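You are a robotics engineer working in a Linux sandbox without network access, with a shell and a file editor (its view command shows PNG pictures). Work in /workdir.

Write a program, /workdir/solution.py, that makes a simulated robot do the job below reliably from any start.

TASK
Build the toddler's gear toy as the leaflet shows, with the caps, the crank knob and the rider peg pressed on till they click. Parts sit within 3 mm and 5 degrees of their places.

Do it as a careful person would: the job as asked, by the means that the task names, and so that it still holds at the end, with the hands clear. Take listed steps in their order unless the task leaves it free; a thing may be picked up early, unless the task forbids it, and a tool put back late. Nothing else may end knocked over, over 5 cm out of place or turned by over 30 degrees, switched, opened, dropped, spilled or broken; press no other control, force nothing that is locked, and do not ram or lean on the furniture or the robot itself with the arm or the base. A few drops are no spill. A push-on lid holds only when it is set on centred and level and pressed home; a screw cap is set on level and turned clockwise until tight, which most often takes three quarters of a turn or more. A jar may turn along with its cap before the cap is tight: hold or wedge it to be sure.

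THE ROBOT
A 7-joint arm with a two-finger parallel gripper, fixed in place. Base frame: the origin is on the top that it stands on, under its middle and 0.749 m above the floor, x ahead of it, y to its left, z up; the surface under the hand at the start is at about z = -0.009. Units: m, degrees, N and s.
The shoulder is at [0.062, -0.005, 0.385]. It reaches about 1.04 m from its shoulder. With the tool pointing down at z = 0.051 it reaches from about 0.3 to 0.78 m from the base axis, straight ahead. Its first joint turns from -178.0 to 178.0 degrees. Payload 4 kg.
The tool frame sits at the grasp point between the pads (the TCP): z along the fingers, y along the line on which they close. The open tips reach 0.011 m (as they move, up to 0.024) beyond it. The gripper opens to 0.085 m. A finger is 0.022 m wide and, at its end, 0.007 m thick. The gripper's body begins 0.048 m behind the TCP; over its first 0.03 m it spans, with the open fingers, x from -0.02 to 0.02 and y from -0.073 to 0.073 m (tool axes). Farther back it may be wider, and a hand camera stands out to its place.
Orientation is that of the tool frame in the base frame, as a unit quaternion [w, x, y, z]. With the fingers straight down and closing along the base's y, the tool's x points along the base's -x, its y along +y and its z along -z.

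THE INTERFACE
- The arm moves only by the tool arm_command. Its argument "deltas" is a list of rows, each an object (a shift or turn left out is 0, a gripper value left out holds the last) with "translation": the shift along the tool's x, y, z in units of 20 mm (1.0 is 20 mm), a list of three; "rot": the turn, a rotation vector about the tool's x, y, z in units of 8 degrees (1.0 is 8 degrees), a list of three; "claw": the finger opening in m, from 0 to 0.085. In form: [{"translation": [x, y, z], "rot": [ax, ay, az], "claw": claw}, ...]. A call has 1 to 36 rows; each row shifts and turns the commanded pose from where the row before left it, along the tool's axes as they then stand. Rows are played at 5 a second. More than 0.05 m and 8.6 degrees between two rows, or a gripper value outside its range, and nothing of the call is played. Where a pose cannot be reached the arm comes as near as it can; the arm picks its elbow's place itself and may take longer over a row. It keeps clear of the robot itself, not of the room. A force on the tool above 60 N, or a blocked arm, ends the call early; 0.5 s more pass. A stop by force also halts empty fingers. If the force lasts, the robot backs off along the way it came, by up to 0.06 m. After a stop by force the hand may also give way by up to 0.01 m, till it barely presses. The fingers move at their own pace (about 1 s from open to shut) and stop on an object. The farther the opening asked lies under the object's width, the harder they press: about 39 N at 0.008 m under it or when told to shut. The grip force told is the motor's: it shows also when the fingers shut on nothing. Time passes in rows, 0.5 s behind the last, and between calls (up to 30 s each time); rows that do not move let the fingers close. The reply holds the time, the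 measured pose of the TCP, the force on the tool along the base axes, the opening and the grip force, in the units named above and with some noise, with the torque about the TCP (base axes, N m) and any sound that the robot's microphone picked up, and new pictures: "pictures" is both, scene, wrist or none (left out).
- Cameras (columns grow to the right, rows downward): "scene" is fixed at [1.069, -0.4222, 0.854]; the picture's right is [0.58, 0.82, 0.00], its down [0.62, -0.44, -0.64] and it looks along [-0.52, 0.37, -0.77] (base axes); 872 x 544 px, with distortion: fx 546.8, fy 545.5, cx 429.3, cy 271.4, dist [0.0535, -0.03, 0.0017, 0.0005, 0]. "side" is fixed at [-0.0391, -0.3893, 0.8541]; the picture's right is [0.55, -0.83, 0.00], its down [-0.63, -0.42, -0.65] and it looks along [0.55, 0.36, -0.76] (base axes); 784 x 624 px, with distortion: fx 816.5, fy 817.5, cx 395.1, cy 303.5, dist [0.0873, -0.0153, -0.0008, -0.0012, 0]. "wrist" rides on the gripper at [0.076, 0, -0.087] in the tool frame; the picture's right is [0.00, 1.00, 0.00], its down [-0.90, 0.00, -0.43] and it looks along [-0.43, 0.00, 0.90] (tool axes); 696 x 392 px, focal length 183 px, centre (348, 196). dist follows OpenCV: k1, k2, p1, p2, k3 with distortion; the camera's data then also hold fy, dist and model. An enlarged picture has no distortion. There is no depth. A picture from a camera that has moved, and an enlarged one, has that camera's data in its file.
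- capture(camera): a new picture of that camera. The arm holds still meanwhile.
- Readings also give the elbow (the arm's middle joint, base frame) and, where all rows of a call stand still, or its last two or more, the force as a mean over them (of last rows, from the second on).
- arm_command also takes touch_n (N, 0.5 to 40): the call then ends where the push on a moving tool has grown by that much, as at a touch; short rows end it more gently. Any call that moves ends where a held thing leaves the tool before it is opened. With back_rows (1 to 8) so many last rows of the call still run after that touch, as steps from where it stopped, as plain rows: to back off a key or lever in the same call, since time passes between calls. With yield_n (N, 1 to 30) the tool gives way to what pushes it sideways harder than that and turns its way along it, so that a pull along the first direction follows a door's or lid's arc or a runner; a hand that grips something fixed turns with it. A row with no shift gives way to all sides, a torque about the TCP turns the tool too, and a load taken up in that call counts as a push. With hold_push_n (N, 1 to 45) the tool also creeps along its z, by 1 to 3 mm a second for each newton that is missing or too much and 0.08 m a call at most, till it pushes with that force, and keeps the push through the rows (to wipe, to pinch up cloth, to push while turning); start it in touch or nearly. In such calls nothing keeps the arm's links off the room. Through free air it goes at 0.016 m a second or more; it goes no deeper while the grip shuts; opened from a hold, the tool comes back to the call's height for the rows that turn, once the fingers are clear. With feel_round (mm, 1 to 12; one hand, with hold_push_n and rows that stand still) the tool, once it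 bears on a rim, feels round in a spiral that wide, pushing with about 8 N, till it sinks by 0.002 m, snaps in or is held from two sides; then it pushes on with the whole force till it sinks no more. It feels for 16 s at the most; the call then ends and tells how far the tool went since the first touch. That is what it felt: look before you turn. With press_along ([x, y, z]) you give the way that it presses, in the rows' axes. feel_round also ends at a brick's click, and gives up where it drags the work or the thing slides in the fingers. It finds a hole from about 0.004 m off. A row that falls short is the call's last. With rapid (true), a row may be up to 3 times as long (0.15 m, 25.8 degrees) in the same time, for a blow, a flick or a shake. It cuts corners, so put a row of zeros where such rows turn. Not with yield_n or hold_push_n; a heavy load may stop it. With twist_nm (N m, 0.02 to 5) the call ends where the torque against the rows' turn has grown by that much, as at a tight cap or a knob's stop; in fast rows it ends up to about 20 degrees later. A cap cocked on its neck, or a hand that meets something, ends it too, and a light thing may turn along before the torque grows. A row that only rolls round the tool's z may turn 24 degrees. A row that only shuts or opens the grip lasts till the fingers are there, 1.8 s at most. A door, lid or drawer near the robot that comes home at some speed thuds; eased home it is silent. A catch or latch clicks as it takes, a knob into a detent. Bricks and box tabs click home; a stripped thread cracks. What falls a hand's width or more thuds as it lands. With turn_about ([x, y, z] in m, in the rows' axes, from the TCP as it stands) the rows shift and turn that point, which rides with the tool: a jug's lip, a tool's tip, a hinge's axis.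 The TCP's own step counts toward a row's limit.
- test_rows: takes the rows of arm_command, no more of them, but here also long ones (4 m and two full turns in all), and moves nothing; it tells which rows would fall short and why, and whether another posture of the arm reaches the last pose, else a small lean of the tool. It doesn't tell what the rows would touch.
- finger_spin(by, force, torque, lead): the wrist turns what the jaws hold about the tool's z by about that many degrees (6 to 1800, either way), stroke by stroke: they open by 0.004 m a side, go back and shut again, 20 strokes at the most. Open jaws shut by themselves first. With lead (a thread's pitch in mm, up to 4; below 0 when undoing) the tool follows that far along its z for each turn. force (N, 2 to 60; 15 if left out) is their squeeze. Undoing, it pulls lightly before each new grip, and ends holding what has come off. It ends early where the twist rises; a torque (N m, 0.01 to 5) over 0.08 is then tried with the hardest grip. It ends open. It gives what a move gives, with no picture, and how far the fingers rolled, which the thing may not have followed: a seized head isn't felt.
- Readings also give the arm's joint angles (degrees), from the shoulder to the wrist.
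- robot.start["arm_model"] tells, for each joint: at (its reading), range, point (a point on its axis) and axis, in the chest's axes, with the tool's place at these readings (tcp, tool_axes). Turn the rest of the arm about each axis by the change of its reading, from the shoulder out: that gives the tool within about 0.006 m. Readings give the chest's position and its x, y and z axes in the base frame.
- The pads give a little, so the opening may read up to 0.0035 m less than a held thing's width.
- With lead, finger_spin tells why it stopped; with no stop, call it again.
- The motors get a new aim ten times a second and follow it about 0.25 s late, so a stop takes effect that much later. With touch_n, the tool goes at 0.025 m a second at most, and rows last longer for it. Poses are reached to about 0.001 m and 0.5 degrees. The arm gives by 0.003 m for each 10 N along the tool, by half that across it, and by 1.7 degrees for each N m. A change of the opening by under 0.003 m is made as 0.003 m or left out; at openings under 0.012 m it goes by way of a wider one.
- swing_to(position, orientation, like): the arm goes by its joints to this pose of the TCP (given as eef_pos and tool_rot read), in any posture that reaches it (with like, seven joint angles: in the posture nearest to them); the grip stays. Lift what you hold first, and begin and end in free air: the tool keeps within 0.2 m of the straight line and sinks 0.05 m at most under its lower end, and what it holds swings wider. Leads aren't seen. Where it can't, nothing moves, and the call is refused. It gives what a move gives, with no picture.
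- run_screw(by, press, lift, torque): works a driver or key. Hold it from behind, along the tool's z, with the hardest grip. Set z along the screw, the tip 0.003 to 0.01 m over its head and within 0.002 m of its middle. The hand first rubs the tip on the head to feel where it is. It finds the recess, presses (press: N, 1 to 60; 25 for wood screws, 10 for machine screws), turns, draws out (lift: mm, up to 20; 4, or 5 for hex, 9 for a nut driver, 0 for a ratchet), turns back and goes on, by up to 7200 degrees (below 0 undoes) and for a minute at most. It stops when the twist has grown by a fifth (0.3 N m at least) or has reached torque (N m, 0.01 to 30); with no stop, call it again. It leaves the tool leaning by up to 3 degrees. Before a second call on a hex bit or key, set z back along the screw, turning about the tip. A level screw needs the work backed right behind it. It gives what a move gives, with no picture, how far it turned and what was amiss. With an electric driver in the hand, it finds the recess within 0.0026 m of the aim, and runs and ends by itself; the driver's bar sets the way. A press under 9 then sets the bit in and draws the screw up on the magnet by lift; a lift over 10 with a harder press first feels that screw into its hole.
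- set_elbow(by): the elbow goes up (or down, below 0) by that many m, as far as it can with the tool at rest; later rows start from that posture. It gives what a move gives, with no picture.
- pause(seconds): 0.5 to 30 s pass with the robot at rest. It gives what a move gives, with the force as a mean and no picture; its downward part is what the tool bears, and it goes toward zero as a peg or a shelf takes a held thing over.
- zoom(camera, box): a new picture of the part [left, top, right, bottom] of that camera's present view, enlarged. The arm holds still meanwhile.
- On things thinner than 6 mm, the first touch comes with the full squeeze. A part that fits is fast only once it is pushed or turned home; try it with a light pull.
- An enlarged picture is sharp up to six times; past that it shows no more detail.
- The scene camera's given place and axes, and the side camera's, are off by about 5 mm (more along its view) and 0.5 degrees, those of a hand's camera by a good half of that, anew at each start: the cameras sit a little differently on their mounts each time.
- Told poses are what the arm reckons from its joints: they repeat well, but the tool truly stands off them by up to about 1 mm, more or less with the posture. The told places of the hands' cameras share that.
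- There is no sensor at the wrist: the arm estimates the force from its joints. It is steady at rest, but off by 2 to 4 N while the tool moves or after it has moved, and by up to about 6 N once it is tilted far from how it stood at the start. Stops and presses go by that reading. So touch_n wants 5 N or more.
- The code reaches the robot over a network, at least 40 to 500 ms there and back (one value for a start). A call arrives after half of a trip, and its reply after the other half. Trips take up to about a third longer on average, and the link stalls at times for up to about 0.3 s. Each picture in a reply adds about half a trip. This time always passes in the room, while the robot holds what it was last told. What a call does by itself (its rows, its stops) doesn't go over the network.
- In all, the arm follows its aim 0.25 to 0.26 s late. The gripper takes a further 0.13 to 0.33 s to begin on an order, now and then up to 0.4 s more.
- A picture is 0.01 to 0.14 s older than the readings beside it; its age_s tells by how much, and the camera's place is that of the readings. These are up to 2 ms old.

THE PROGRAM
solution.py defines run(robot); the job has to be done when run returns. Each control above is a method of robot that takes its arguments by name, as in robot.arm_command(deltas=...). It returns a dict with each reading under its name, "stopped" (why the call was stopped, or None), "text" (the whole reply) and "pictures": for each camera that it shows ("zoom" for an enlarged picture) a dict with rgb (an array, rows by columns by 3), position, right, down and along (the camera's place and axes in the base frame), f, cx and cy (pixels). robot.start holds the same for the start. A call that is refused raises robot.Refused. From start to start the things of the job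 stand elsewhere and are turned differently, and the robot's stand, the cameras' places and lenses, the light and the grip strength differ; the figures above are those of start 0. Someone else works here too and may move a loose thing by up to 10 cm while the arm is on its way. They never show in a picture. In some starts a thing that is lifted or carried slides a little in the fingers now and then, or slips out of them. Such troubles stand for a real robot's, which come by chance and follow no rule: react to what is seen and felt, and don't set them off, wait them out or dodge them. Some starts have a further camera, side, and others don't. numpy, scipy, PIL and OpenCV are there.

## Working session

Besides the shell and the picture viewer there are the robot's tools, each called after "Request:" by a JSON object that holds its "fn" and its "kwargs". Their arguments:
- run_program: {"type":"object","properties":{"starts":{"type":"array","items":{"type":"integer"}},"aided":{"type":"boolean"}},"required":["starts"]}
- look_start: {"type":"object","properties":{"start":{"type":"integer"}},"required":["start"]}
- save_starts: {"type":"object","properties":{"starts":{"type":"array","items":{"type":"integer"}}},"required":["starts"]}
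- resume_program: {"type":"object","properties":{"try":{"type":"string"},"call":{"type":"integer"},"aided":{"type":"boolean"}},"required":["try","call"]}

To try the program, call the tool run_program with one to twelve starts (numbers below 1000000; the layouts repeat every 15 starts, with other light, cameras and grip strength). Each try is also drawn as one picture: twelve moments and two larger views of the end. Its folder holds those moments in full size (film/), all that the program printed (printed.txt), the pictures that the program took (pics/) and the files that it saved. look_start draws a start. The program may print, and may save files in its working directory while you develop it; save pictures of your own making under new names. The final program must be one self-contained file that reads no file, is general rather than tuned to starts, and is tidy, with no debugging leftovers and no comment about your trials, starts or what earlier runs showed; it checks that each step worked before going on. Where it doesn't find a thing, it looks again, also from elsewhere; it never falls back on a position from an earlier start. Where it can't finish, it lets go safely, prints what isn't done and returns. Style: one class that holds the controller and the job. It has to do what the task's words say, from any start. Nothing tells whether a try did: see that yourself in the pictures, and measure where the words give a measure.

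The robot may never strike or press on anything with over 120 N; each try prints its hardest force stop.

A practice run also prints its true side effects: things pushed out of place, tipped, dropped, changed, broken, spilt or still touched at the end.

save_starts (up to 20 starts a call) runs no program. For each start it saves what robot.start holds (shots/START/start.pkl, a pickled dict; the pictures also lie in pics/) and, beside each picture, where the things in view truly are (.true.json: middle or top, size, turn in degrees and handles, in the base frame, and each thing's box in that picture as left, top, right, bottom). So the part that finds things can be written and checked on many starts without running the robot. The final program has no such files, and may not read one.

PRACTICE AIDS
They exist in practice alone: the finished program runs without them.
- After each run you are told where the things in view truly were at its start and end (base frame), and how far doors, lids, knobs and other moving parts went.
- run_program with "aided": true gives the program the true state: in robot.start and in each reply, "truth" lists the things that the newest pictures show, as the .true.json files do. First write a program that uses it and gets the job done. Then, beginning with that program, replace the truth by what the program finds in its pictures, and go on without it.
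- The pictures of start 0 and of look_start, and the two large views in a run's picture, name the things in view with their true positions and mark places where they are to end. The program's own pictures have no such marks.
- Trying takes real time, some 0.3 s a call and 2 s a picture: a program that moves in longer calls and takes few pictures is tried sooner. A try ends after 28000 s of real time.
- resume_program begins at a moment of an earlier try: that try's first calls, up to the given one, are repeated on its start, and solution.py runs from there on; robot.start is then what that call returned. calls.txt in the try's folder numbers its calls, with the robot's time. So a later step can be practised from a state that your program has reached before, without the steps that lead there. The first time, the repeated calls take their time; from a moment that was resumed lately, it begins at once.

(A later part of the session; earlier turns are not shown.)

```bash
        return edges[self.shows(view, self.moved(pose, edges[:, :3]))]

    def solids(self, name, pose, margin):
        """A part as an obstacle: cylinders, each as (pose, half sizes, round)."""
        radius, low, high = self.band(name)
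        if name in self.TEETH:
            pieces = [(0, self.extent(name)[0], 0, low), (0, radius, low, self.HUB_TOP)]
            if name in self.PIN_RADIUS:
                pieces.append((self.PIN_RADIUS[name], 5, low, self.PIN_TOP))
        elif name == "cap":
            pieces = [(0, radius, 0, self.extent(name)[1])]
        else:
            pieces = [(0, 9, 0, self.extent(name)[1]), (0, radius, low - 3, high + 3)]
        return [(pose @ self.shift(x, 0, (z0 + z1) / 2), np.array([r, r, (z1 - z0) / 2]) + margin, True)
                for x, r, z0, z1 in pieces]

E
cat > p2_vision.py <<'E'
    # ---------------------------------------------------------------- pictures

    def camera_pose(self, picture):
        pose = self.shift(*1000 * np.array(picture["position"]))
        pose[:3, :3] = Rotation.from_matrix(np.c_[picture["right"], picture["down"], picture["along"]]).as_matrix()
        return pose

    def view_of(self, picture, camera):
        """A picture without distortion, with its camera's pose and the pixels that the robot leaves free."""
        rgb, focal = np.asarray(picture["rgb"], np.float32), picture["f"]
        centre = np.array([picture["cx"], picture["cy"]]) - 0.5
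        if picture.get("dist") is not None:
            wanted = np.array([[focal, 0, centre[0]], [0, focal, centre[1]], [0, 0, 1]])
            given = wanted.copy()
            given[1, 1] = picture.get("fy", focal)
            rgb = cv2.undistort(rgb, given, np.array(picture["dist"], float), None, wanted)
        told = self.camera_pose(picture)
        view = Record(camera=camera, rgb=cv2.GaussianBlur(rgb, (0, 0), 0.8), focal=focal, centre=centre,
                      shape=rgb.shape[:2], told=told, pose=told @ self.mounts[camera], hsv=None,
                      tool=told @ inv(self.camera_in_hand) if camera == "wrist" else self.tool)
        view.free = self.free_pixels(view)
        return view

    def capture(self, camera):
        return self.view_of(self.robot.capture(camera=camera)["pictures"][camera], camera)

    def zoom(self, point, radius):
        """An enlarged picture, from the hand, of what lies within a radius of a point."""
        lens = self.lenses["wrist"]
        size = np.array(lens["rgb"].shape[1::-1])
        local = self.moved(inv(self.tool @ self.camera_in_hand @ self.mounts["wrist"]), [point])[0]
        depth = max(local[2], 30.0)
        half = size / size[1] * np.clip(lens["f"] * radius * norm(local) / depth ** 2, size[1] / 12, size[1] / 2)
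        middle = np.clip(lens["f"] * local[:2] / depth + [lens["cx"], lens["cy"]], half, size - half)
        box = [int(round(value)) for value in (*middle - half, *middle + half)]
        return self.view_of(self.robot.zoom(camera="wrist", box=box)["pictures"]["zoom"], "wrist")

    @staticmethod
    def project(view, points):
        local = (points - view.pose[:3, 3]) @ view.pose[:3, :3]
        return view.focal * local[..., :2] / np.maximum(local[..., 2:], 1.0) + view.centre

    @staticmethod
    def on_level(view, pixels, height):
        """Where the rays through pixels meet a level plane."""
        flat = (np.asarray(pixels, float) - view.centre) / view.focal
        rays = np.concatenate([flat, np.ones_like(flat[..., :1])], -1) @ view.pose[:3, :3].T
        return view.pose[:3, 3] + rays * (height - view.pose[2, 3]) / np.minimum(rays[..., 2:], -0.01)

    @staticmethod
    def sample(image, pixels):
        """An image's values at any array of pixels; zero outside it."""
        table = np.ascontiguousarray(pixels.reshape(len(pixels), -1, 2), np.float32)
        return cv2.remap(image, table, None, cv2.INTER_LINEAR).reshape(pixels.shape[:-1] + image.shape[2:])

    def shows(self, view, points):
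        return self.sample(view.free, self.project(view, points)) > 0

    @staticmethod
    def fill(mask, pixels, value=1, convex=True):
        corners = np.round(np.clip(pixels, -8000, 8000) * 16).astype(np.int32)
        cv2.fillPoly(mask, [cv2.convexHull(corners) if convex else corners], value, shift=4)

    def free_pixels(self, view):
        """A mask of the pixels in which neither the robot nor the leaflet shows."""
        hulls = []
        for middle, half, is_round in self.PLINTH:
            if is_round:
                hulls.append(middle + np.vstack([self.circle(half[0] + 6, z, 16)[:, :3] for z in (-half[2], half[2])]))
            else:
                hulls.append(middle + self.grid(*[(-size - 6, size + 6) for size in half]).T)
        if self.leaflet is not None:
            hulls.append(self.moved(self.leaflet, self.LEAFLET * 1.03))
        balls = np.vstack([self.arm_balls(self.joints[None])[0],
                           [(*self.shoulder[:2], z, 55) for z in range(110, 420, 40)]])
        if view.camera == "wrist":
            inner, tip = self.opening / 2, self.tip_reach(self.opening)
            boxes = [((-12.5, 12.5), (inner - 1, inner + 9), (tip - 40, tip + 1.5)),
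                     ((-10, 10), (inner + 5, inner + 16), (tip - 40, tip - 4)),
                     ((-21, 21), (inner + 2, 78), (-85, tip - 36)), ((-21, 21), (0, 50), (-85, -44))]
            hulls += [self.moved(view.tool, self.grid(*box).T * (1, side, 1)) for box in boxes for side in (1, -1)]
            balls = balls[norm(balls[:, :3] - view.pose[:3, 3], axis=1) > 150]
        else:
            balls = np.vstack([balls, self.placed(view.tool, self.hand_balls(self.opening)) + (0, 0, 0, 12)])
        corners = self.grid(*[(-1, -0.01, 1)] * 3).T
        hulls += [ball[:3] + ball[3] * corners / norm(corners, axis=1, keepdims=True) for ball in balls]
        free = np.zeros(view.shape, np.uint8)
        free[3:-3, 3:-3] = 1
        for hull in hulls:
            depth = (hull - view.pose[:3, 3]) @ view.pose[:3, 2] - 10
            front, back = depth > 0, depth <= 0
            if front.any():
                share = depth[front, None] / (depth[front, None] - depth[back])
                cuts = hull[front, None] + share[..., None] * (hull[back] - hull[front, None])
                self.fill(free, self.project(view, np.vstack([hull[front], cuts.reshape(-1, 3)])), 0)
        return free

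    def silhouette(self, name, pose, view):
        mask = np.zeros(view.shape, np.uint8)
        if name in self.TEETH:
            outline = self.gear_outline(name)
            for drop in np.linspace(0, self.GEAR_FACE, 4):
                self.fill(mask, self.project(view, self.moved(pose, outline - (0, 0, drop))), convex=False)
        profile = np.array(self.PROFILES["hub" if name in self.TEETH else name], float)
        rings = self.circle(1, 1, 20)[:, :3] * profile[:, None, [0, 0, 1]]
        pixels = self.project(view, self.moved(pose, rings))
        for below, above in zip(pixels, pixels[1:]):
            self.fill(mask, np.vstack([below, above]))
        return mask

    def hide(self, view, name, pose):
        """Takes a known thing out of a view's free pixels."""
        size = 2 * int(1.5 * self.scale(view, pose[:3, 3]) + 1) + 1
        view.free = view.free & (1 - cv2.dilate(self.silhouette(name, pose, view), np.ones((size, size))))

    @staticmethod
    def scale(view, point):
        """Pixels to the millimetre at a point."""
        return view.focal / max((point - view.pose[:3, 3]) @ view.pose[:3, 2], 30.0)

    # ---------------------------------------------------------------- colours

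    def balance(self, view, around):
        """Sets a camera's colour gains by the table top round a point."""
        points = around + self.grid(np.arange(-350, 351, 10), np.arange(-350, 351, 10), [0]).T
        colours = self.sample(view.rgb, self.project(view, points))[self.shows(view, points)]
        wood = colours[(colours[:, 0] > 1.4 * colours[:, 2]) & (colours[:, 0] > 1.14 * colours[:, 1])]
        if len(wood) < 50:
            raise RuntimeError(f"the {view.camera} camera doesn't show the table")
        table = np.median(wood / wood.sum(1, keepdims=True), axis=0) * np.median(wood.sum(1))
        self.gains[view.camera] = self.TABLE_TINT / self.TABLE_TINT[0] / table

    def tinted(self, view, name):
        """A mask of the pixels that have a thing's colour."""
        if view.hsv is None:
            balanced = (view.rgb * self.gains[view.camera]).astype(np.float32)
            view.hsv = cv2.split(cv2.cvtColor(balanced, cv2.COLOR_RGB2HSV))
        hue, saturation, value = view.hsv
        if name == "cap":
            return (saturation < 0.2) & (value > 0.5)
        if name == "knob":
            return (value < 0.5) & (saturation < 0.36) | (value < 0.25)
        if name == "wood":
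            return (abs(hue - 37) < 17) & (saturation > 0.2) & (saturation < 0.62) & (value > 0.25)
        middle, spread, least = self.COLOURS[name]
        return (abs(self.wrapped(hue - middle)) < spread) & (saturation > least)

    def blobs(self, view, name, height):
        """The patches of a thing's colour, with their places and areas on a level plane."""
        mask = (self.tinted(view, name) & (view.free > 0)).astype(np.uint8)
        mask = cv2.morphologyEx(cv2.medianBlur(mask, 3), cv2.MORPH_CLOSE, np.ones((3, 3)))
        found = []
        for contour in cv2.findContours(mask, cv2.RETR_EXTERNAL, cv2.CHAIN_APPROX_NONE)[0]:
            moments = cv2.moments(cv2.convexHull(contour))
            if moments["m00"] >= 12:
                pixel = np.array([moments["m10"], moments["m01"]]) / moments["m00"]
                point = self.on_level(view, pixel, height)
                area = moments["m00"] / self.scale(view, point) ** 2
                found.append(Record(contour=contour[:, 0], pixel=pixel, point=point, area=area))
        return found

    # ---------------------------------------------------------------- finding things roughly

    def spot_board(self, view):
        """The board's pose from the pattern of its six colours, or None."""
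        height = self.table + self.BOARD_HEIGHT
        seen = []
        for colour in self.PEGS:
            raised = self.GEAR_FACE * 0.8 * ((colour, colour) in self.fitted)
            seen += [(colour, complex(*blob.point[:2])) for blob in self.blobs(view, colour, height + raised)
                     if blob.area > 150]
        pegs = np.array([complex(*self.PEGS[colour]) for colour, _ in seen])
        places = np.array([place for _, place in seen])
        best, pose = 2.5, None
        for i, j in zip(*np.triu_indices(len(seen), 1)):
            if pegs[i] == pegs[j] or abs(abs(places[j] - places[i]) - abs(pegs[j] - pegs[i])) > 12:
                continue
            fitting = np.isin(np.arange(len(seen)), (i, j))
            for _ in range(2):
                ours, theirs = pegs[fitting], places[fitting]
                angle = np.angle(np.vdot(ours - ours.mean(), theirs - theirs.mean()))
                origin = theirs.mean() - ours.mean() * np.exp(1j * angle)
                errors = abs(origin + pegs * np.exp(1j * angle) - places)
                fitting = errors < 12
            score = sum(1 - (errors[pegs == peg].min() / 12) ** 2 for peg in set(pegs[fitting]))
            if score > best and len(set(pegs[fitting])) >= 4:
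                best, pose = score, self.shift(origin.real, origin.imag, height) @ self.turn(self.Z, np.degrees(angle))
        return pose

    def spot_leaflet(self, views):
        """The leaflet's pose behind the board, from the edges of its printed face."""
        left, top_left, _, right, top_right, _ = self.LEAFLET
        edges = np.vstack([self.line(a, b, 30) for a, b in
                           ((left, right), (left, top_left), (right, top_right), (top_left, top_right))])
        best, ground = np.array([0.0, 350.0, 0.0]), self.board @ self.shift(z=-self.BOARD_HEIGHT)
        for step, count in ((8, 13), (2, 5)):
            steps = np.arange(-count, count + 1) * step
            x, y, yaw = tries = best[:, None] + self.grid(steps, steps, steps[::2] / 6)
            poses = ground @ self.shift(x, y) @ self.turn(self.Z, yaw)
            scores = sum(self.edge_scores(edges, poses, view, step * 0.6 * self.scale(view, ground[:3, 3]))
                         for view in views)
            best = tries[:, np.argmax(scores)]
        return poses[np.argmax(scores)]

    def on_board(self, point):
        return bool((abs(self.moved(inv(self.board), [point])[0, :2]) < self.BOARD_HALF).all())

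    def match(self, name, blob, view):
        """For each way of resting, the pose that covers a blob best, as (overlap, pose), best first."""
        half = 1.7 * self.reach_of(name) * self.scale(view, blob.point) + np.ptp(blob.contour, axis=0).max() / 4
        zoom = 48 / half
        corner = blob.pixel - half
        crop = Record(pose=view.pose, focal=view.focal * zoom, centre=(view.centre - corner) * zoom, shape=(96, 96))
        pixels = corner + self.grid(range(96), range(96))[::-1].T.reshape(96, 96, 2) / zoom
        whole = np.zeros(view.shape, np.uint8)
        self.fill(whole, blob.contour, convex=False)
        free = self.sample(view.free, pixels)
        patch = self.sample(whole, pixels) & free
        if not patch.any():
            return []
        target = self.centroid(patch)
        floor = self.table + self.BOARD_HEIGHT * self.on_board(blob.point)
        matches = []
        for rests in self.rests(name):
            tries = []
            for rest in rests:
                level = floor + self.middle(name, rest)[2]
                aim = self.on_level(crop, target, level)
                pose = self.shift(*aim[:2], floor) @ rest
                for _ in range(2 if free.all() else 4):
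                    placed, drawn = pose, self.silhouette(name, pose, crop)
                    if (drawn & free).sum() < 0.4 * drawn.sum() + 1:
                        break
                    pose = self.shift(*aim - self.on_level(crop, self.centroid(drawn & free), level)) @ pose
                else:
                    tries.append(((drawn & patch).sum() / (drawn & free | patch).sum(), placed))
            matches += sorted(tries, key=lambda entry: -entry[0])[:1]
        return sorted(matches, key=lambda entry: -entry[0])

    @staticmethod
    def centroid(mask):
        moments = cv2.moments(mask, True)
        return np.array([moments["m10"], moments["m01"]]) / moments["m00"]

    def spot(self, name, view):
        """The loose parts of one kind that a view shows."""
        radius, height = self.extent(name)
        area = max(np.pi * radius ** 2, 1.6 * radius * height)
        wood = self.tinted(view, "wood").astype(np.uint8)
        parts = []
        for blob in self.blobs(view, name, self.table + 12):
            if not 0.3 < blob.area / area < 3.5 or norm(blob.point - self.board[:3, 3]) > 750:
                continue
            ring = blob.point + self.circle(self.reach_of(name) + 14, 0)[:, :3]
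            wooden = self.sample(wood, self.project(view, ring))[self.shows(view, ring)]
            if not self.on_board(blob.point) and wooden.sum() < max(0.4 * len(wooden), 8):
                continue
            matches = self.match(name, blob, view)
            if matches and matches[0][0] > 0.5:
                parts.append(Record(name=name, pose=matches[0][1], overlap=matches[0][0],
                                    guesses=[pose for overlap, pose in matches if overlap > matches[0][0] - 0.2]))
        return sorted(parts, key=lambda part: -part.overlap)

    # ---------------------------------------------------------------- measuring by edges

    def edge_pixels(self, edges, pose, view):
        """Where edge samples show, and the unit normals to the edges there."""
        pixels = self.project(view, self.moved(pose, edges[:, :3]))
        along = self.project(view, self.moved(pose, edges[:, :3] + 0.1 * edges[:, 3:])) - pixels
        return pixels, along[..., ::-1] * (1, -1) / np.maximum(norm(along, axis=-1, keepdims=True), 1e-9)

    def edge_scores(self, edges, poses, view, blur):
        """For each pose, how well the picture's edges run along the thing's edges."""
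        dx, dy = (cv2.Sobel(view.rgb, cv2.CV_32F, *order, scale=0.125) for order in ((1, 0), (0, 1)))
        xx, yy, xy = (dx * dx).sum(2), (dy * dy).sum(2), (dx * dy).sum(2)
        field = np.dstack([xx - yy, 2 * xy]) * (view.free / (xx + yy + 25))[..., None]
        pixels, normals = self.edge_pixels(edges, poses, view)
        seen = self.sample(cv2.GaussianBlur(field, (0, 0), max(blur, 0.7)), pixels)
        nx, ny = normals[..., 0], normals[..., 1]
        return (seen[..., 0] * (nx * nx - ny * ny) + seen[..., 1] * 2 * nx * ny).mean(-1)

    def nearest_edges(self, view, pixels, normals, reach):
        """How far along each normal the picture has an edge, and how strong it is."""
        steps = np.arange(-np.ceil(reach) - 1, np.ceil(reach) + 1.1, 0.5)
        lines = pixels[:, None] + normals[:, None] * steps[:, None]
        sideways = (normals[:, ::-1] * (1, -1))[:, None]
        colours = np.mean([self.sample(view.rgb, lines + sideways * side) for side in (-2, 0, 2)], axis=0)
        slope, steps = norm(colours[:, 2:] - colours[:, :-2], axis=2), steps[2:-2]
        before, here, after = slope[:, :-2], slope[:, 1:-1], slope[:, 2:]
        peaks = np.sqrt(here) * (here >= before) * (here >= after) * np.exp(-0.5 * (steps / reach) ** 2)
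        best = np.arange(len(pixels)), peaks.argmax(1)
        bend = np.minimum(before - 2 * here + after, -1e-6)
        offsets = (steps + np.clip(0.25 * (before - after) / bend, -0.5, 0.5))[best]
        return offsets, here[best] * (peaks[best] > 0)

    def refine(self, name, pose, views, spread, reach=2.5, axes=None, calibrate=False):
        """Fits a thing's edges to those in the views; gives its pose and the share of edges that agree.

        spread holds the likely errors of the pose as three shifts and three turns along axes (the
        base's if left out). With calibrate, the hand camera's seat on its mount is fitted too.
        """
        frame = np.eye(4) if axes is None else axes.copy()
        frame[:3, 3] = self.middle(name, pose)
        local, mount = inv(frame) @ pose, self.mounts["wrist"]
        spread = np.array([*spread] + [4, 4, 4, 0.5, 0.5, 0.5] * calibrate, float)
        change, support = np.zeros(len(spread)), 0.0

        def posed(values):
            if calibrate:
                self.mounts["wrist"] = mount @ self.nudge((values * spread)[6:])
                for each in views:
                    each.pose = each.told @ self.mounts["wrist"]
            return frame @ self.nudge((values * spread)[:6]) @ local

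        for share in (1, 1, 0.7, 0.5, 0.35, 0.2, 0.1, 0, 0, 0):
            normal, pull, agreeing = np.eye(len(change)), -change, []
            for view in views:
                pose = posed(change)
                edges = self.edges(name, pose, view)
                if len(edges) < 15:
                    continue
                pixel_reach = max(share * reach * self.scale(view, frame[:3, 3]), 2.5)
                pixels, normals = self.edge_pixels(edges, pose, view)
                offsets, strength = self.nearest_edges(view, pixels, normals, pixel_reach)
                slopes = np.array([((self.project(view, self.moved(posed(change + step), edges[:, :3])) - pixels)
                                    * normals).sum(1) / 0.01 for step in 0.01 * np.eye(len(change))])
                width = 0.3 * pixel_reach
                weights = np.clip(strength / 6 - 0.3, 0, 1) / (width ** 2 + offsets ** 2) / 4
                normal, pull = normal + slopes * weights @ slopes.T, pull + slopes @ (weights * offsets)
                agreeing.append((abs(offsets) < 1.3) & (strength > 3))
            if not agreeing:
                return pose, 0.0
            change = change + np.linalg.solve(normal, pull)
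            support = np.concatenate(agreeing).mean()
        return posed(change), support

    def search(self, name, pose, view, spread, axes=None):
        """Like refine, but tries poses all over the spread first."""
        frame = np.eye(4) if axes is None else axes.copy()
        frame[:3, 3] = self.middle(name, pose)
        scale = self.scale(view, frame[:3, 3])
        changes, best = np.zeros((1, 6)), pose
        for share, blur in ((1, 1.2), (0.4, 1.0), (0.2, 0.7), (0.1, 0.5), (0.04, 0.3)):
            edges = self.edges(name, best, view)
            if len(edges) < 15:
                return pose, 0.0
            changes = self.random.choice(changes, 3000) + self.random.normal(size=(3000, 6)) * spread * share
            poses = frame @ self.nudge(changes) @ inv(frame) @ pose
            order = np.argsort(-self.edge_scores(edges, poses, view, blur * scale))
            changes, best = changes[order[:30]], poses[order[0]]
        return self.refine(name, best, [view], spread, 1.0, axes)

    def turned_to_pin(self, name, pose, view):
        """A gear's pose turned by whole teeth so that its x axis points at its pin, or None."""
        if name not in self.PIN_RADIUS:
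            return pose
        poses = pose @ self.turn(self.Z, np.arange(self.TEETH[name]) * 360 / self.TEETH[name])
        tops = self.moved(poses, self.circle(1.8, self.PIN_TOP, 8, (self.PIN_RADIUS[name], 0))[:, :3])
        colours = self.sample(view.rgb, self.project(view, tops)).mean(1) + 1
        tints = colours / colours.sum(1, keepdims=True)
        oddness = norm(tints - np.median(tints, axis=0), axis=1) * self.shows(view, tops).all(1)
        return poses[oddness.argmax()] if oddness.max() > 0.09 else None

E
cat > p3_arm.py <<'E'
    # ---------------------------------------------------------------- the arm's shape and postures

    @staticmethod
    def tip_reach(opening):
        """How far the fingertips reach beyond the tool's origin."""
        return np.sqrt(57 ** 2 - (opening / 2 - 6) ** 2) - 33

    def forward(self, joints):
        """The elbow's and the wrist's places and the tool's pose for each row of joint angles."""
        pose, ends = self.shift(*self.shoulder), []
        for k, sign in enumerate((1, -1, -1)):
            pose = (pose @ self.turn(self.Z, sign * joints[:, 2 * k]) @ self.turn(self.Y, joints[:, 2 * k + 1])
                    @ self.shift(z=self.links[k]))
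            ends.append(pose[:, :3, 3])
        return ends[0], ends[1], pose @ self.turn(self.Z, 180 - joints[:, 6])

    def postures(self, tools):
        """Ten postures for each tool pose, and their costs; the cost is infinite where there is none."""
        upper, fore, hand = self.links
        wrist = (tools[:, :3, 3] - hand * tools[:, :3, 2] - self.shoulder).T[..., None]
        swivel, flipped = self.grid((0, 35, -35, 70, -70), (0, 1))
        elbow = np.arccos(np.clip(((wrist ** 2).sum(0) - upper ** 2 - fore ** 2) / (2 * upper * fore), -1, 1))
        ahead, aside = (fore * np.sin(elbow) * way(np.radians(-swivel)) for way in (np.cos, np.sin))
        out = np.sqrt(np.maximum(wrist[0] ** 2 + wrist[1] ** 2 - aside ** 2, 0))
        joints = np.zeros((len(tools), len(swivel), 7))
        joints[..., 0] = np.degrees(np.arctan2(wrist[1], wrist[0]) - np.arctan2(aside, out))
        joints[..., 1] = np.degrees(np.arctan2(out, wrist[2]) - np.arctan2(ahead, upper + fore * np.cos(elbow)))
        joints[..., 2], joints[..., 3] = swivel, np.degrees(elbow)
        straight = self.forward(joints.reshape(-1, 7))[2].reshape(len(tools), -1, 4, 4)
        rest = np.swapaxes(straight[..., :3, :3], -1, -2) @ tools[:, None, :3, :3]
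        roll = self.wrapped(np.degrees(np.arctan2(rest[..., 1, 2], rest[..., 0, 2])), 180) + 180 * flipped
        rest = self.turn(self.Z, -roll)[..., :3, :3] @ rest
        joints[..., 4] = self.wrapped(-roll)
        joints[..., 5] = np.degrees(np.arctan2(rest[..., 0, 2], rest[..., 2, 2]))
        joints[..., 6] = -np.degrees(np.arctan2(rest[..., 1, 0], rest[..., 1, 1]))
        room = np.minimum(joints - self.limits[:, 0], self.limits[:, 1] - joints) - (8, 5, 8, 2, 12, 5, 12)
        costs = (abs(swivel) / 35 + np.clip(1 - room / 8, 0, None).sum(-1) + np.clip(1 - abs(joints[..., 5]) / 14, 0, 1)
                 + np.clip((40 - joints[..., 3]) / 10, 0, None))
        return joints, np.where((room > 0).all(-1) & (joints[..., 3] > 14) & (out > 100), costs, np.inf)

    def stroke_postures(self, low, high):
        """The best posture at each end of straight strokes between tool poses, and its cost."""
        (below, low_cost), (above, high_cost) = self.postures(low), self.postures(high)
        change = abs(above - below).max(-1)
        costs = np.where(change < 40, np.maximum(low_cost, high_cost) + change / 30, np.inf)
        costs = costs + abs(above - self.joints).max(-1) / 200
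        best = np.arange(len(low)), costs.argmin(1)
        return below[best], above[best], costs[best]

    def hand_balls(self, opening):
        """Balls, as rows of middle and radius in the tool's frame, that cover the hand."""
        inner, tip = opening / 2, self.tip_reach(opening)
        knuckle, joint = np.array([60, -64 - opening * 0.27]), np.array([inner + 25, tip - 51])
        finger = [*self.grid((-11, -4, 4, 11), (inner, inner + 7), tip - np.array([0, 7, 15, 26]), [0]).T,
                  *self.grid((-4, 4), [inner + 9], [tip - 14], [6]).T,
                  *self.grid((-5, 5), [inner + 9], (tip - 28, tip - 42), [9]).T,
                  *[(x, *place, 12) for x in (-7, 7) for place in (knuckle, joint, (knuckle + joint) / 2)],
                  (0, 20, -68, 26), (-44, 8, -96, 22), (52, 26, -150, 28)]
        body = [(81, 0, -98, 23), (55, 0, -115, 18), (-44, 0, -115, 24), (0, 0, -115, 44)]
        return np.vstack([finger, np.multiply(finger, (1, -1, 1, 1)), body,
                          [(0, 0, z, 50) for z in (-160, -200, -240, -280)]])

    def part_balls(self, name):
        """Balls that cover a part, in its own frame."""
        radius, height = self.extent(name)
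        if name in self.TEETH:
            rings = np.vstack([self.circle(radius - 5, 6, 16), self.circle(radius / 2, 6, 8), self.circle(0, 6, 1)])
            return np.c_[rings[:, :3], np.full(len(rings), 7)]
        return np.array([(0, 0, z, radius) for z in np.linspace(9, height - 9, 4)])

    def arm_balls(self, joints):
        elbow, wrist, _ = self.forward(joints)
        points = ([self.shoulder + (elbow - self.shoulder) * share for share in np.linspace(0.15, 0.88, 6)]
                  + [elbow + (wrist - elbow) * share for share in np.linspace(0, 1, 7)])
        return np.concatenate([np.stack(points, 1), np.full((len(joints), len(points), 1), 62)], -1)

    def placed(self, poses, balls):
        points = self.moved(poses, balls[:, :3])
        return np.concatenate([points, np.broadcast_to(balls[:, 3:], points.shape[:-1] + (1,))], -1)

    def obstacles(self, without=None):
        """All that the arm has to keep off, but for the table, as (pose, half sizes, round)."""
        solids = [(self.shift(*middle), np.add(half, 3), is_round) for middle, half, is_round in self.PLINTH]
        solids += [(self.camera_pose(self.lenses[name]), np.full(3, 40), False) for name in self.fixed_cameras]
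        if self.leaflet is not None:
            foot, top = self.LEAFLET[:2, 1:]
            slant = self.turn(self.X, np.degrees(np.arctan2(*(top - foot)[::-1])))
            solids += [(self.leaflet @ self.shift(0, *(foot + top) / 2) @ slant, np.array([222, 158, 9]), False),
                       (self.leaflet @ self.shift(0, 60, 125), np.array([222, 50, 125]), False),
                       (self.leaflet @ self.shift(0, 390, 0), np.array([1500, 300, 1500]), False)]
        if self.board is not None:
            solids.append((self.board @ self.shift(z=-11), np.array([*self.BOARD_HALF, 10]) + 1.5, False))
            solids += [(self.board @ self.shift(*peg, 17.5), np.array([7, 7, 18.5]), True) for peg in self.PEGS.values()]
        for (name, _), pose in self.fitted.items():
            solids += self.solids(name, self.board @ pose, 0.5)
        for part in self.loose:
            if part is not without:
                solids += self.solids(part.name, part.pose, 3)
        return solids

    @staticmethod
    def clearance(balls, solids):
        """For each set of balls, its distance from the solids, up to 60 mm."""
        flat = balls.reshape(-1, 4)
        least = np.full(len(flat), 60.0)
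        for pose, half, is_round in solids:
            offsets = flat[:, :3] - pose[:3, 3]
            near = np.einsum("ij,ij->i", offsets, offsets) < (norm(half) + flat[:, 3] + 60) ** 2
            local = abs(offsets[near] @ pose[:3, :3])
            beyond = np.c_[np.hypot(local[:, 0], local[:, 1]), local[:, 2]] - half[1:] if is_round else local - half
            distance = norm(np.maximum(beyond, 0), axis=1) + np.minimum(beyond.max(1), 0)
            least[near] = np.minimum(least[near], distance - flat[near, 3])
        return least.reshape(balls.shape[:-1]).min(-1)

    def room_for(self, joints, tools, balls, solids):
        """The distances of arm and hand from the solids, and from the table, in each posture."""
        hand = self.placed(tools, balls)
        column = (self.shift(*self.shoulder[:2], 270), np.array([55, 55, 175]), True)
        room = np.minimum(self.clearance(hand, solids + [column]), self.clearance(self.arm_balls(joints), solids))
        return room, (hand[..., 2] - hand[..., 3]).min(-1) - self.table

    # ---------------------------------------------------------------- moving

    def take_readings(self, reply):
        self.tool = self.shift(*1000 * np.array(reply["eef_pos"]))
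        self.tool[:3, :3] = Rotation.from_quat(np.roll(reply["tool_rot"], -1)).as_matrix()
        self.joints = np.array(reply["joint angles"], float)
        self.opening = 1000 * reply["opening"]
        self.force = np.array(reply.get("mean force", reply["wrist_force"]))

    def command(self, control, **arguments):
        """Calls one of the robot's moving controls, and checks that what is held is still there."""
        try:
            reply = getattr(self.robot, control)(**arguments)
        except self.robot.Refused as refusal:
            raise RuntimeError(f"a move was refused: {refusal}") from refusal
        self.take_readings(reply)
        if self.held is not None and self.opening < 12:
            name, self.held = self.held.name, None
            raise RuntimeError(f"the {self.label(name)} slipped out of the fingers")
        return reply

    def glide(self, goal, step=15.0, settle=0, **options):
        """Moves the tool straight to a pose, in rows of the given length, then stands for settle rows."""
        way = inv(self.tool) @ goal
        turning = Rotation.from_matrix(way[:3, :3]).as_rotvec(degrees=True)
        count = int(np.clip(np.ceil(max(norm(way[:3, 3]) / step, norm(turning) / 5)), 1, 36 - settle))
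        rows = [{"translation": (Rotation.from_rotvec(-turning * k / count, degrees=True).apply(way[:3, 3])
                                 / count / 20).tolist(), "rot": (turning / count / 8).tolist()} for k in range(count)]
        return self.command("arm_command", deltas=rows + [{}] * settle, **options)

    def grip(self, opening):
        self.command("arm_command", deltas=[{"claw": float(opening) / 1000}, {}, {}])

    def route(self, goal):
        """Postures by which the arm and what it holds get to a posture without touching anything."""
        balls, solids = self.hand_balls(self.opening), self.obstacles()
        if self.held is not None:
            balls = np.vstack([balls, self.placed(self.held.pose, self.part_balls(self.held.name))])

        def room(joints):
            return np.minimum(*self.room_for(joints, self.forward(joints)[2], balls, solids))

        ends = np.array([self.joints, goal])
        end_room, end_places = room(ends), self.forward(ends)[2][:, :3, 3]

        def is_clear(start, end):
            joints = np.linspace(start, end, int((abs(end - start) / (2, 2, 3, 2, 5, 4, 8)).max()) + 2)
            gone = norm(self.forward(joints)[2][:, None, :3, 3] - end_places, axis=2)
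            return (room(joints) >= np.minimum((end_room - 3 + gone / 8).min(1), 25)).all()

        raised = np.array([0, -1, 0, 0, 0, 0.7, 0])
        tries = [[]] + [vias for lift in (5, 10, 16, 24, 35, 50) for vias in
                        ([ends.mean(0) + lift * raised], [ends[0] + lift * raised], [goal + lift * raised],
                         list(ends + lift * raised))]
        tries += [list(ends + size * (raised + self.random.normal(size=(2, 7)) * 0.7)) for size in np.linspace(5, 45, 200)]
        for vias in tries:
            path = [self.joints, *(np.clip(via, self.limits[:, 0] + 6, self.limits[:, 1] - 6) for via in vias), goal]
            if all(is_clear(start, end) for start, end in zip(path, path[1:])):
                return path
        raise RuntimeError("there is no free way for the arm")

    def travel(self, tool, joints):
        """Swings the arm to a tool pose in the given posture."""
        path = self.route(joints)
        stops = np.vstack([np.linspace(start, end, int((abs(end - start) / (50, 50, 50, 50, 70, 60, 400)).max()) + 2)[1:]
                           for start, end in zip(path, path[1:])])
        for pose, like in zip([*self.forward(stops)[2][:-1], tool], stops):
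            reply = self.command("swing_to", position=(pose[:3, 3] / 1000).tolist(), like=like.tolist(),
                                 orientation=np.roll(Rotation.from_matrix(pose[:3, :3]).as_quat(), 1).tolist())
            if reply["stopped"]:
                raise RuntimeError(f"the arm was stopped on its way: {reply['stopped']}")
        self.command("pause", seconds=0.5)

E
cat > t_off.py <<'E'
import sys,pickle,json,glob,time,types
exec(open('p1_head.py').read()+open('p2_vision.py').read()+open('p3_arm.py').read())
from c1 import name as tname
np.set_printoptions(precision=1,suppress=True,linewidth=200)
for s in map(int,sys.argv[1:]):
    st=pickle.load(open(f'../shots/{s}/start.pkl','rb')); j=GearToyJob(types.SimpleNamespace(start=st)); t0=time.time()
    th={}
    for f in glob.glob(f'../shots/{s}/pics/*.true.json'):
        for t in json.load(open(f))['things']: th[tuple(t['centre'])]=t
    th=list(th.values()); get=lambda n:[t for t in th if tname(t)==n]
    for cam in ('scene','side','wrist'):
        if cam!='wrist': j.leaflet=None
        v=j.view_of(st['pictures'][cam],cam); tb=get('board')[0]
        j.balance(v,j.on_level(v,v.centre,0) if cam!='wrist' else np.array(tb['centre'])*[1e3,1e3,0])
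        b=j.spot_board(v); out=f'{s} {cam}: '
        out+='NO BOARD' if b is None else f"board {b[:2,3]-np.array(tb['centre'][:2])*1e3} {j.wrapped(j.yaw_of(b)-tb['yaw']):.1f}"
        j.board=b if b is not None else j.shift(*np.array(tb['centre'][:2])*1e3,16)@j.turn(2,tb['yaw'])
        if cam!='wrist':
            j.leaflet=j.spot_leaflet([v]); r=inv(j.board)@j.leaflet; out+=f' leaf {r[:2,3]} {j.yaw_of(r):.0f}'
            if get('leaflet'): out+=f" err {norm(j.leaflet[:2,3]-np.array(get('leaflet')[0]['centre'][:2])*1e3):.0f}"
            v.free=j.free_pixels(v)
        for p in j.PEGS.values(): j.hide(v,'peg',j.board@j.shift(*p))
        im=v.rgb.copy(); im[v.free==0]*=.5; low=[]
        for n in [*j.TEETH,'cap','knob','rider']:
            P=j.spot(n,v); T=get(n); used=set()
            for p in P:
                d=[norm(j.middle(n,p.pose)[:2]-np.array(t['centre'][:2])*1e3) for t in T]; k=int(np.argmin(d))
                cv2.drawContours(im,cv2.findContours(j.silhouette(n,p.pose,v),0,1)[0],-1,(0,255,255),1)
                if d[k]>28: out+=f' FALSE {n} {p.overlap:.2f}{"B" if j.on_board(p.pose[:3,3]) else ""}'
                else:
                    used.add(k); low.append((round(p.overlap,2),n))
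                    if n in('knob','rider') and (abs(j.lean_of(p.pose)-T[k]['tilt'])>20 or T[k]['tilt']>20 and abs(j.wrapped(np.degrees(np.arctan2(-p.pose[1,2],-p.pose[0,2]))-T[k]['yaw']))>20): out+=f' pose({n})'
            for k,t in enumerate(T):
                if k not in used and j.shows(v,np.array(t['centre'])*1e3+j.circle(20,0,8)[:,:3]).all(): out+=f' MISS {n}'
        print(out,*(min(low) if low else []))
        cv2.imwrite(f'../tmp/det_{s}_{cam}.png',im[...,::-1].clip(0,255).astype(np.uint8))
print(time.time()-t0)
E
python3 t_off.py $(seq 0 16) > ../tmp/a.txt & python3 t_off.py $(seq 17 34) > ../tmp/b.txt; wait; cat ../tmp/a.txt ../tmp/b.txt
```

```text
0 scene: board [ -1.4 -12.7] -0.0 leaf [ -0. 352.] 2 0.8 blue
0 side: board [ 2.2 -0.2] -0.1 leaf [  2. 358.] 2 FALSE cap 0.74 0.81 orange
0 wrist: board [-0.7 -4.6] 0.3 0.78 green
1 scene: board [ 3.2 -6. ] 0.1 leaf [-12. 348.] 4 err 30 0.8 rider
1 side: board [ 13.6 -11.3] 0.6 leaf [ -2. 350.] 4 err 44 0.74 rider
1 wrist: board [2.1 2.1] 0.4 FALSE cap 0.88 FALSE cap 0.64B FALSE knob 0.85 MISS knob 0.74 yellow
2 scene: board [-21.9  17.6] -0.5 leaf [ 64. 360.] -0 err 29 FALSE green 0.81 MISS green FALSE purple 0.83 MISS purple FALSE cap 0.93 FALSE cap 0.93 FALSE cap 0.93 FALSE cap 0.92 FALSE cap 0.92 MISS cap MISS cap MISS cap MISS cap FALSE knob 0.86 FALSE knob 0.81 MISS knob FALSE rider 0.84 MISS rider 0.84 blue
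2 side: board [ 6.2 -3.9] -0.1 leaf [ 72. 366.] -1 err 14 FALSE cap 0.53 0.83 knob
2 wrist: board [-2.3 -2.8] 0.7 FALSE cap 0.75 0.73 knob
3 scene: board [-7.2 -6.2] 0.1 leaf [  6. 360.] 1 pose(knob) 0.76 knob
3 side: board [-1.3  0.9] -0.4 leaf [ 20. 354.] -0 0.83 rider
3 wrist: board [-0.4 -1.9] -0.2 0.76 knob
4 scene: board [-11.2  -0.6] 0.2 leaf [-14. 344.] 1 err 20 FALSE cap 0.65 0.7 knob
4 side: board [2.9 6.1] -0.0 leaf [ -4. 322.] -0 err 5 FALSE green 0.73 FALSE cap 0.65 0.75 orange
4 wrist: board [ 0.6 -7.7] 0.2 0.83 rider
5 scene: board [  3.8 -14.3] -0.2 leaf [ 16. 358.] -3 err 9 FALSE knob 0.64 0.68 knob
5 side: board [-0.7  6.7] -0.1 leaf [ 32. 364.] -4 err 15 FALSE cap 0.60 0.8 rider
5 wrist: board [-2.2  1.2] -0.3 0.8 knob
6 scene: board [-5.6  9. ] -0.5 leaf [-10. 414.] 4 err 16 FALSE green 0.78 FALSE knob 0.85 pose(knob) 0.71 knob
6 side: board [-2.9  6. ] 0.0 leaf [ 10. 412.] 4 err 17 0.82 knob
6 wrist: board [-2.6  0.9] 0.4 0.77 knob
7 scene: board [-5.4 -3.9] -0.2 leaf [-30. 366.] -2 err 16 0.82 knob
7 side: board [ 0.4 -0.7] 0.2 leaf [-26. 366.] -2 err 14 0.81 rider
7 wrist: board [-3.3 -3.8] 0.8 0.81 blue
8 scene: board [-1.7 -1.5] 0.8 leaf [-20. 340.] 2 FALSE cap 0.74 0.51 knob
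8 side: board [0.7 0.7] 0.9 leaf [-26. 360.] 4 pose(knob) 0.57 knob
8 wrist: NO BOARD 0.64 knob
9 scene: board [ -1.6 -13. ] -0.3 leaf [  6. 380.] -2 pose(knob) 0.82 rider
9 side: NO BOARD leaf [-20. 348.] -2 FALSE cap 0.92 FALSE cap 0.92 FALSE cap 0.91 FALSE cap 0.81 FALSE cap 0.66 MISS cap MISS cap MISS knob 0.77 green
9 wrist: board [-0.1  1.5] -0.4 FALSE cap 0.52 0.75 rider
10 scene: board [-7.5  4.3] -0.3 leaf [ 52. 364.] 3 FALSE knob 0.61 MISS knob 0.79 rider
10 side: board [-2.3  1.3] -0.1 leaf [ 70. 370.] 2 MISS knob 0.77 rider
10 wrist: board [-2.2  2.6] -0.0 FALSE cap 0.59 FALSE cap 0.50B 0.79 rider
11 scene: board [4.9 3.8] -0.3 leaf [ 16. 358.] 0 err 3 0.77 knob
11 side: board [-1.5  1.9] -0.9 leaf [ 16. 360.] 1 err 10 FALSE cap 0.75 0.75 knob
11 wrist: board [-2.5  1.2] -0.1 MISS knob 0.83 blue
12 scene: board [-2.3  2.7] -0.3 leaf [ -6. 356.] -3 FALSE cap 0.53 FALSE knob 0.83 pose(rider) 0.52 yellow
12 side: board [7.  8.8] 0.5 leaf [  2. 356.] -4 FALSE cap 0.67B 0.75 yellow
12 wrist: board [-3.4 -3.5] 0.5 FALSE cap 0.52 pose(rider) 0.73 rider
13 scene: board [1.8 6. ] -0.1 leaf [-48. 388.] 5 0.67 orange
13 side: board [-6.2  5.5] 0.1 leaf [-32. 370.] 3 0.65 knob
13 wrist: board [ 3.  -0.7] -0.6 pose(knob) 0.69 knob
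14 scene: board [ 3.1 11.7] -0.2 leaf [  2. 352.] 2 pose(rider) 0.74 rider
14 side: board [ 1.1 -1.1] -0.3 leaf [  4. 356.] 2 FALSE knob 0.56 0.5 yellow
14 wrist: NO BOARD MISS orange FALSE knob 0.90 pose(rider) 0.53 rider
15 scene: board [ 8.7 10.2] -0.2 leaf [ -4. 366.] 4 err 27 FALSE cap 0.58 FALSE knob 0.83 0.71 knob
15 side: board [1.7 3.6] 0.0 leaf [  2. 362.] 2 err 15 FALSE cap 0.62B FALSE cap 0.55 0.77 rider
15 wrist: board [-3.7 -2.3] -0.2 0.85 blue
16 scene: board [ 3.3 -3. ] 0.4 leaf [-18. 334.] 5 err 11 0.51 knob
16 side: board [ -2.3 -19.6] 0.4 leaf [-16. 342.] 4 err 32 FALSE cap 0.51 pose(knob) FALSE rider 0.71 MISS rider 0.52 knob
16 wrist: board [3.1 0.6] 1.2 FALSE cap 0.55 0.57 knob
1.5467634201049805
17 scene: board [-1.  -1.2] -0.3 leaf [ 68. 366.] -1 0.77 rider
17 side: board [ 5.2 -2.3] -0.2 leaf [ 80. 372.] -1 0.83 rider
17 wrist: board [0.9 3.5] 0.2 FALSE knob 0.50 MISS knob 0.77 blue
18 scene: board [  8.3 -10.8] -0.3 leaf [  6. 348.] 0 err 7 pose(knob) 0.59 knob
18 side: board [10.5 -5.6] 0.0 leaf [ 20. 356.] -0 err 19 FALSE cap 0.74B 0.82 rider
18 wrist: board [-2.6  0.1] -0.2 FALSE cap 0.93 FALSE cap 0.78 FALSE cap 0.65B pose(knob) 0.72 knob
19 scene: board [ 4.5 -5.5] -0.2 leaf [-12. 328.] -0 err 5 FALSE green 0.79 FALSE cap 0.59B FALSE knob 0.52 0.58 knob
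19 side: board [ 4.1 -4.6] 0.3 leaf [ -6. 322.] -0 err 8 FALSE cap 0.69 0.8 knob
19 wrist: board [-4.4  8.8] 0.6 FALSE green 0.67 MISS knob 0.74 rider
20 scene: board [ 1.1 -8.4] -1.5 leaf [ 16. 360.] -2 err 9 0.63 knob
20 side: board [ 6.9 -8.6] -0.4 leaf [ 40. 370.] -4 err 33 FALSE cap 0.74B FALSE cap 0.51B 0.82 rider
20 wrist: board [2.1 1. ] -0.3 0.82 orange
21 scene: board [-12.4   0.3] -0.8 leaf [-14. 404.] 4 err 9 MISS orange pose(knob) 0.59 knob
21 side: board [0.9 8.2] -0.0 leaf [  0. 412.] 4 err 17 0.83 rider
21 wrist: board [-4.3 -2.2] -0.1 0.78 knob
22 scene: board [-3.6  6.3] -0.1 leaf [-32. 362.] -2 0.76 rider
22 side: board [-4.6 15.7] -0.1 leaf [-34. 360.] -1 0.76 knob
22 wrist: board [-3.   3.9] 0.3 FALSE knob 0.88 0.79 blue
23 scene: board [-11.2  10.6] 0.6 leaf [-22. 354.] 3 err 13 FALSE green 0.80 FALSE green 0.52 FALSE knob 0.75 0.56 knob
23 side: board [0.2 3.9] 0.3 leaf [-18. 354.] 4 err 6 MISS knob 0.8 green
23 wrist: board [-4.9  2.6] 0.3 FALSE cap 0.82B FALSE cap 0.70B FALSE knob 0.64 pose(knob) 0.63 knob
24 scene: board [6.7 3.1] 0.3 leaf [-16. 372.] -2 0.55 knob
24 side: NO BOARD leaf [ -6. 382.] -2 FALSE cap 0.69B 0.81 knob
24 wrist: board [ 1.9 -3.5] -0.5 0.73 rider
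25 scene: board [-6.   3.8] -0.2 leaf [ 54. 374.] 8 err 21 MISS knob pose(rider) 0.76 rider
25 side: board [ 1.  -5.1] 0.3 leaf [ 56. 360.] 3 err 1 0.61 knob
25 wrist: NO BOARD MISS knob 0.77 cap
26 scene: board [ -4.8 -16.1] -0.1 leaf [ 16. 368.] 1 err 32 0.77 knob
26 side: board [-5.1 -3.4] 0.0 leaf [ 20. 366.] 0 err 19 0.73 knob
26 wrist: board [ 1.1 -2.7] -0.8 pose(knob) FALSE knob 0.64 0.72 knob
27 scene: board [-13.9  -1.5] -0.1 leaf [ -6. 352.] -3 pose(rider) 0.81 knob
27 side: board [-12.4   3.3] 0.2 leaf [ -6. 354.] -3 pose(rider) 0.8 yellow
27 wrist: board [-2.7  1.8] 0.0 FALSE cap 0.81B FALSE knob 0.54 0.59 knob
28 scene: board [  6.1 -20.4] 0.7 leaf [-40. 362.] 2 err 15 FALSE blue 0.78 MISS blue FALSE knob 0.67 pose(knob) 0.61 knob
28 side: board [ 3.1 -3.5] 0.2 leaf [-50. 370.] 4 err 13 FALSE orange 0.55 MISS orange 0.55 knob
28 wrist: board [-2.2  3.4] 0.4 0.73 purple
29 scene: board [-0.3 10.6] -0.0 leaf [  2. 350.] 2 pose(rider) 0.76 rider
29 side: board [4.8 2.7] 0.1 leaf [  6. 358.] 1 0.83 rider
29 wrist: NO BOARD FALSE cap 0.59B pose(rider) 0.76 rider
30 scene: board [  4.2 -19.9] 0.4 leaf [ -2. 354.] 2 0.68 knob
30 side: board [-1.7  6.7] -0.0 leaf [  8. 358.] 2 0.75 rider
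30 wrist: board [ 2.4 -4.2] -0.1 0.75 green
31 scene: board [ 2.2 -4. ] -0.1 leaf [-16. 334.] 5 err 14 0.76 rider
31 side: board [1.1 2.9] 0.4 leaf [-22. 334.] 5 err 7 0.59 knob
31 wrist: board [ 0.4 -3.5] 0.5 MISS orange FALSE cap 0.57 MISS knob 0.76 yellow
32 scene: board [-2.1 -5.5] 0.3 leaf [ 70. 378.] -2 err 21 0.81 rider
32 side: board [-2.9 -2.9] -0.1 leaf [ 76. 370.] -2 err 17 FALSE cap 0.58B FALSE cap 0.51 0.82 green
32 wrist: board [-1.5  0.2] -0.3 FALSE cap 0.78 pose(knob) 0.6 knob
33 scene: board [ 4.5 -1.1] -0.4 leaf [  8. 344.] -0 err 3 pose(knob) FALSE knob 0.56 0.71 knob
33 side: board [-8.6  5.1] 0.1 leaf [ 20. 348.] 0 err 12 0.8 knob
33 wrist: board [-2.1  4.3] -0.8 0.81 knob
34 scene: board [ 12.  -18.9] -0.0 leaf [ -8. 328.] -0 FALSE cap 0.93 MISS cap 0.63 knob
34 side: board [-0.3 -6.3] -0.1 leaf [  6. 338.] -0 pose(knob) 0.63 knob
34 wrist: board [ 1.1 -7.2] -0.4 0.67 knob
1.4880869388580322
```

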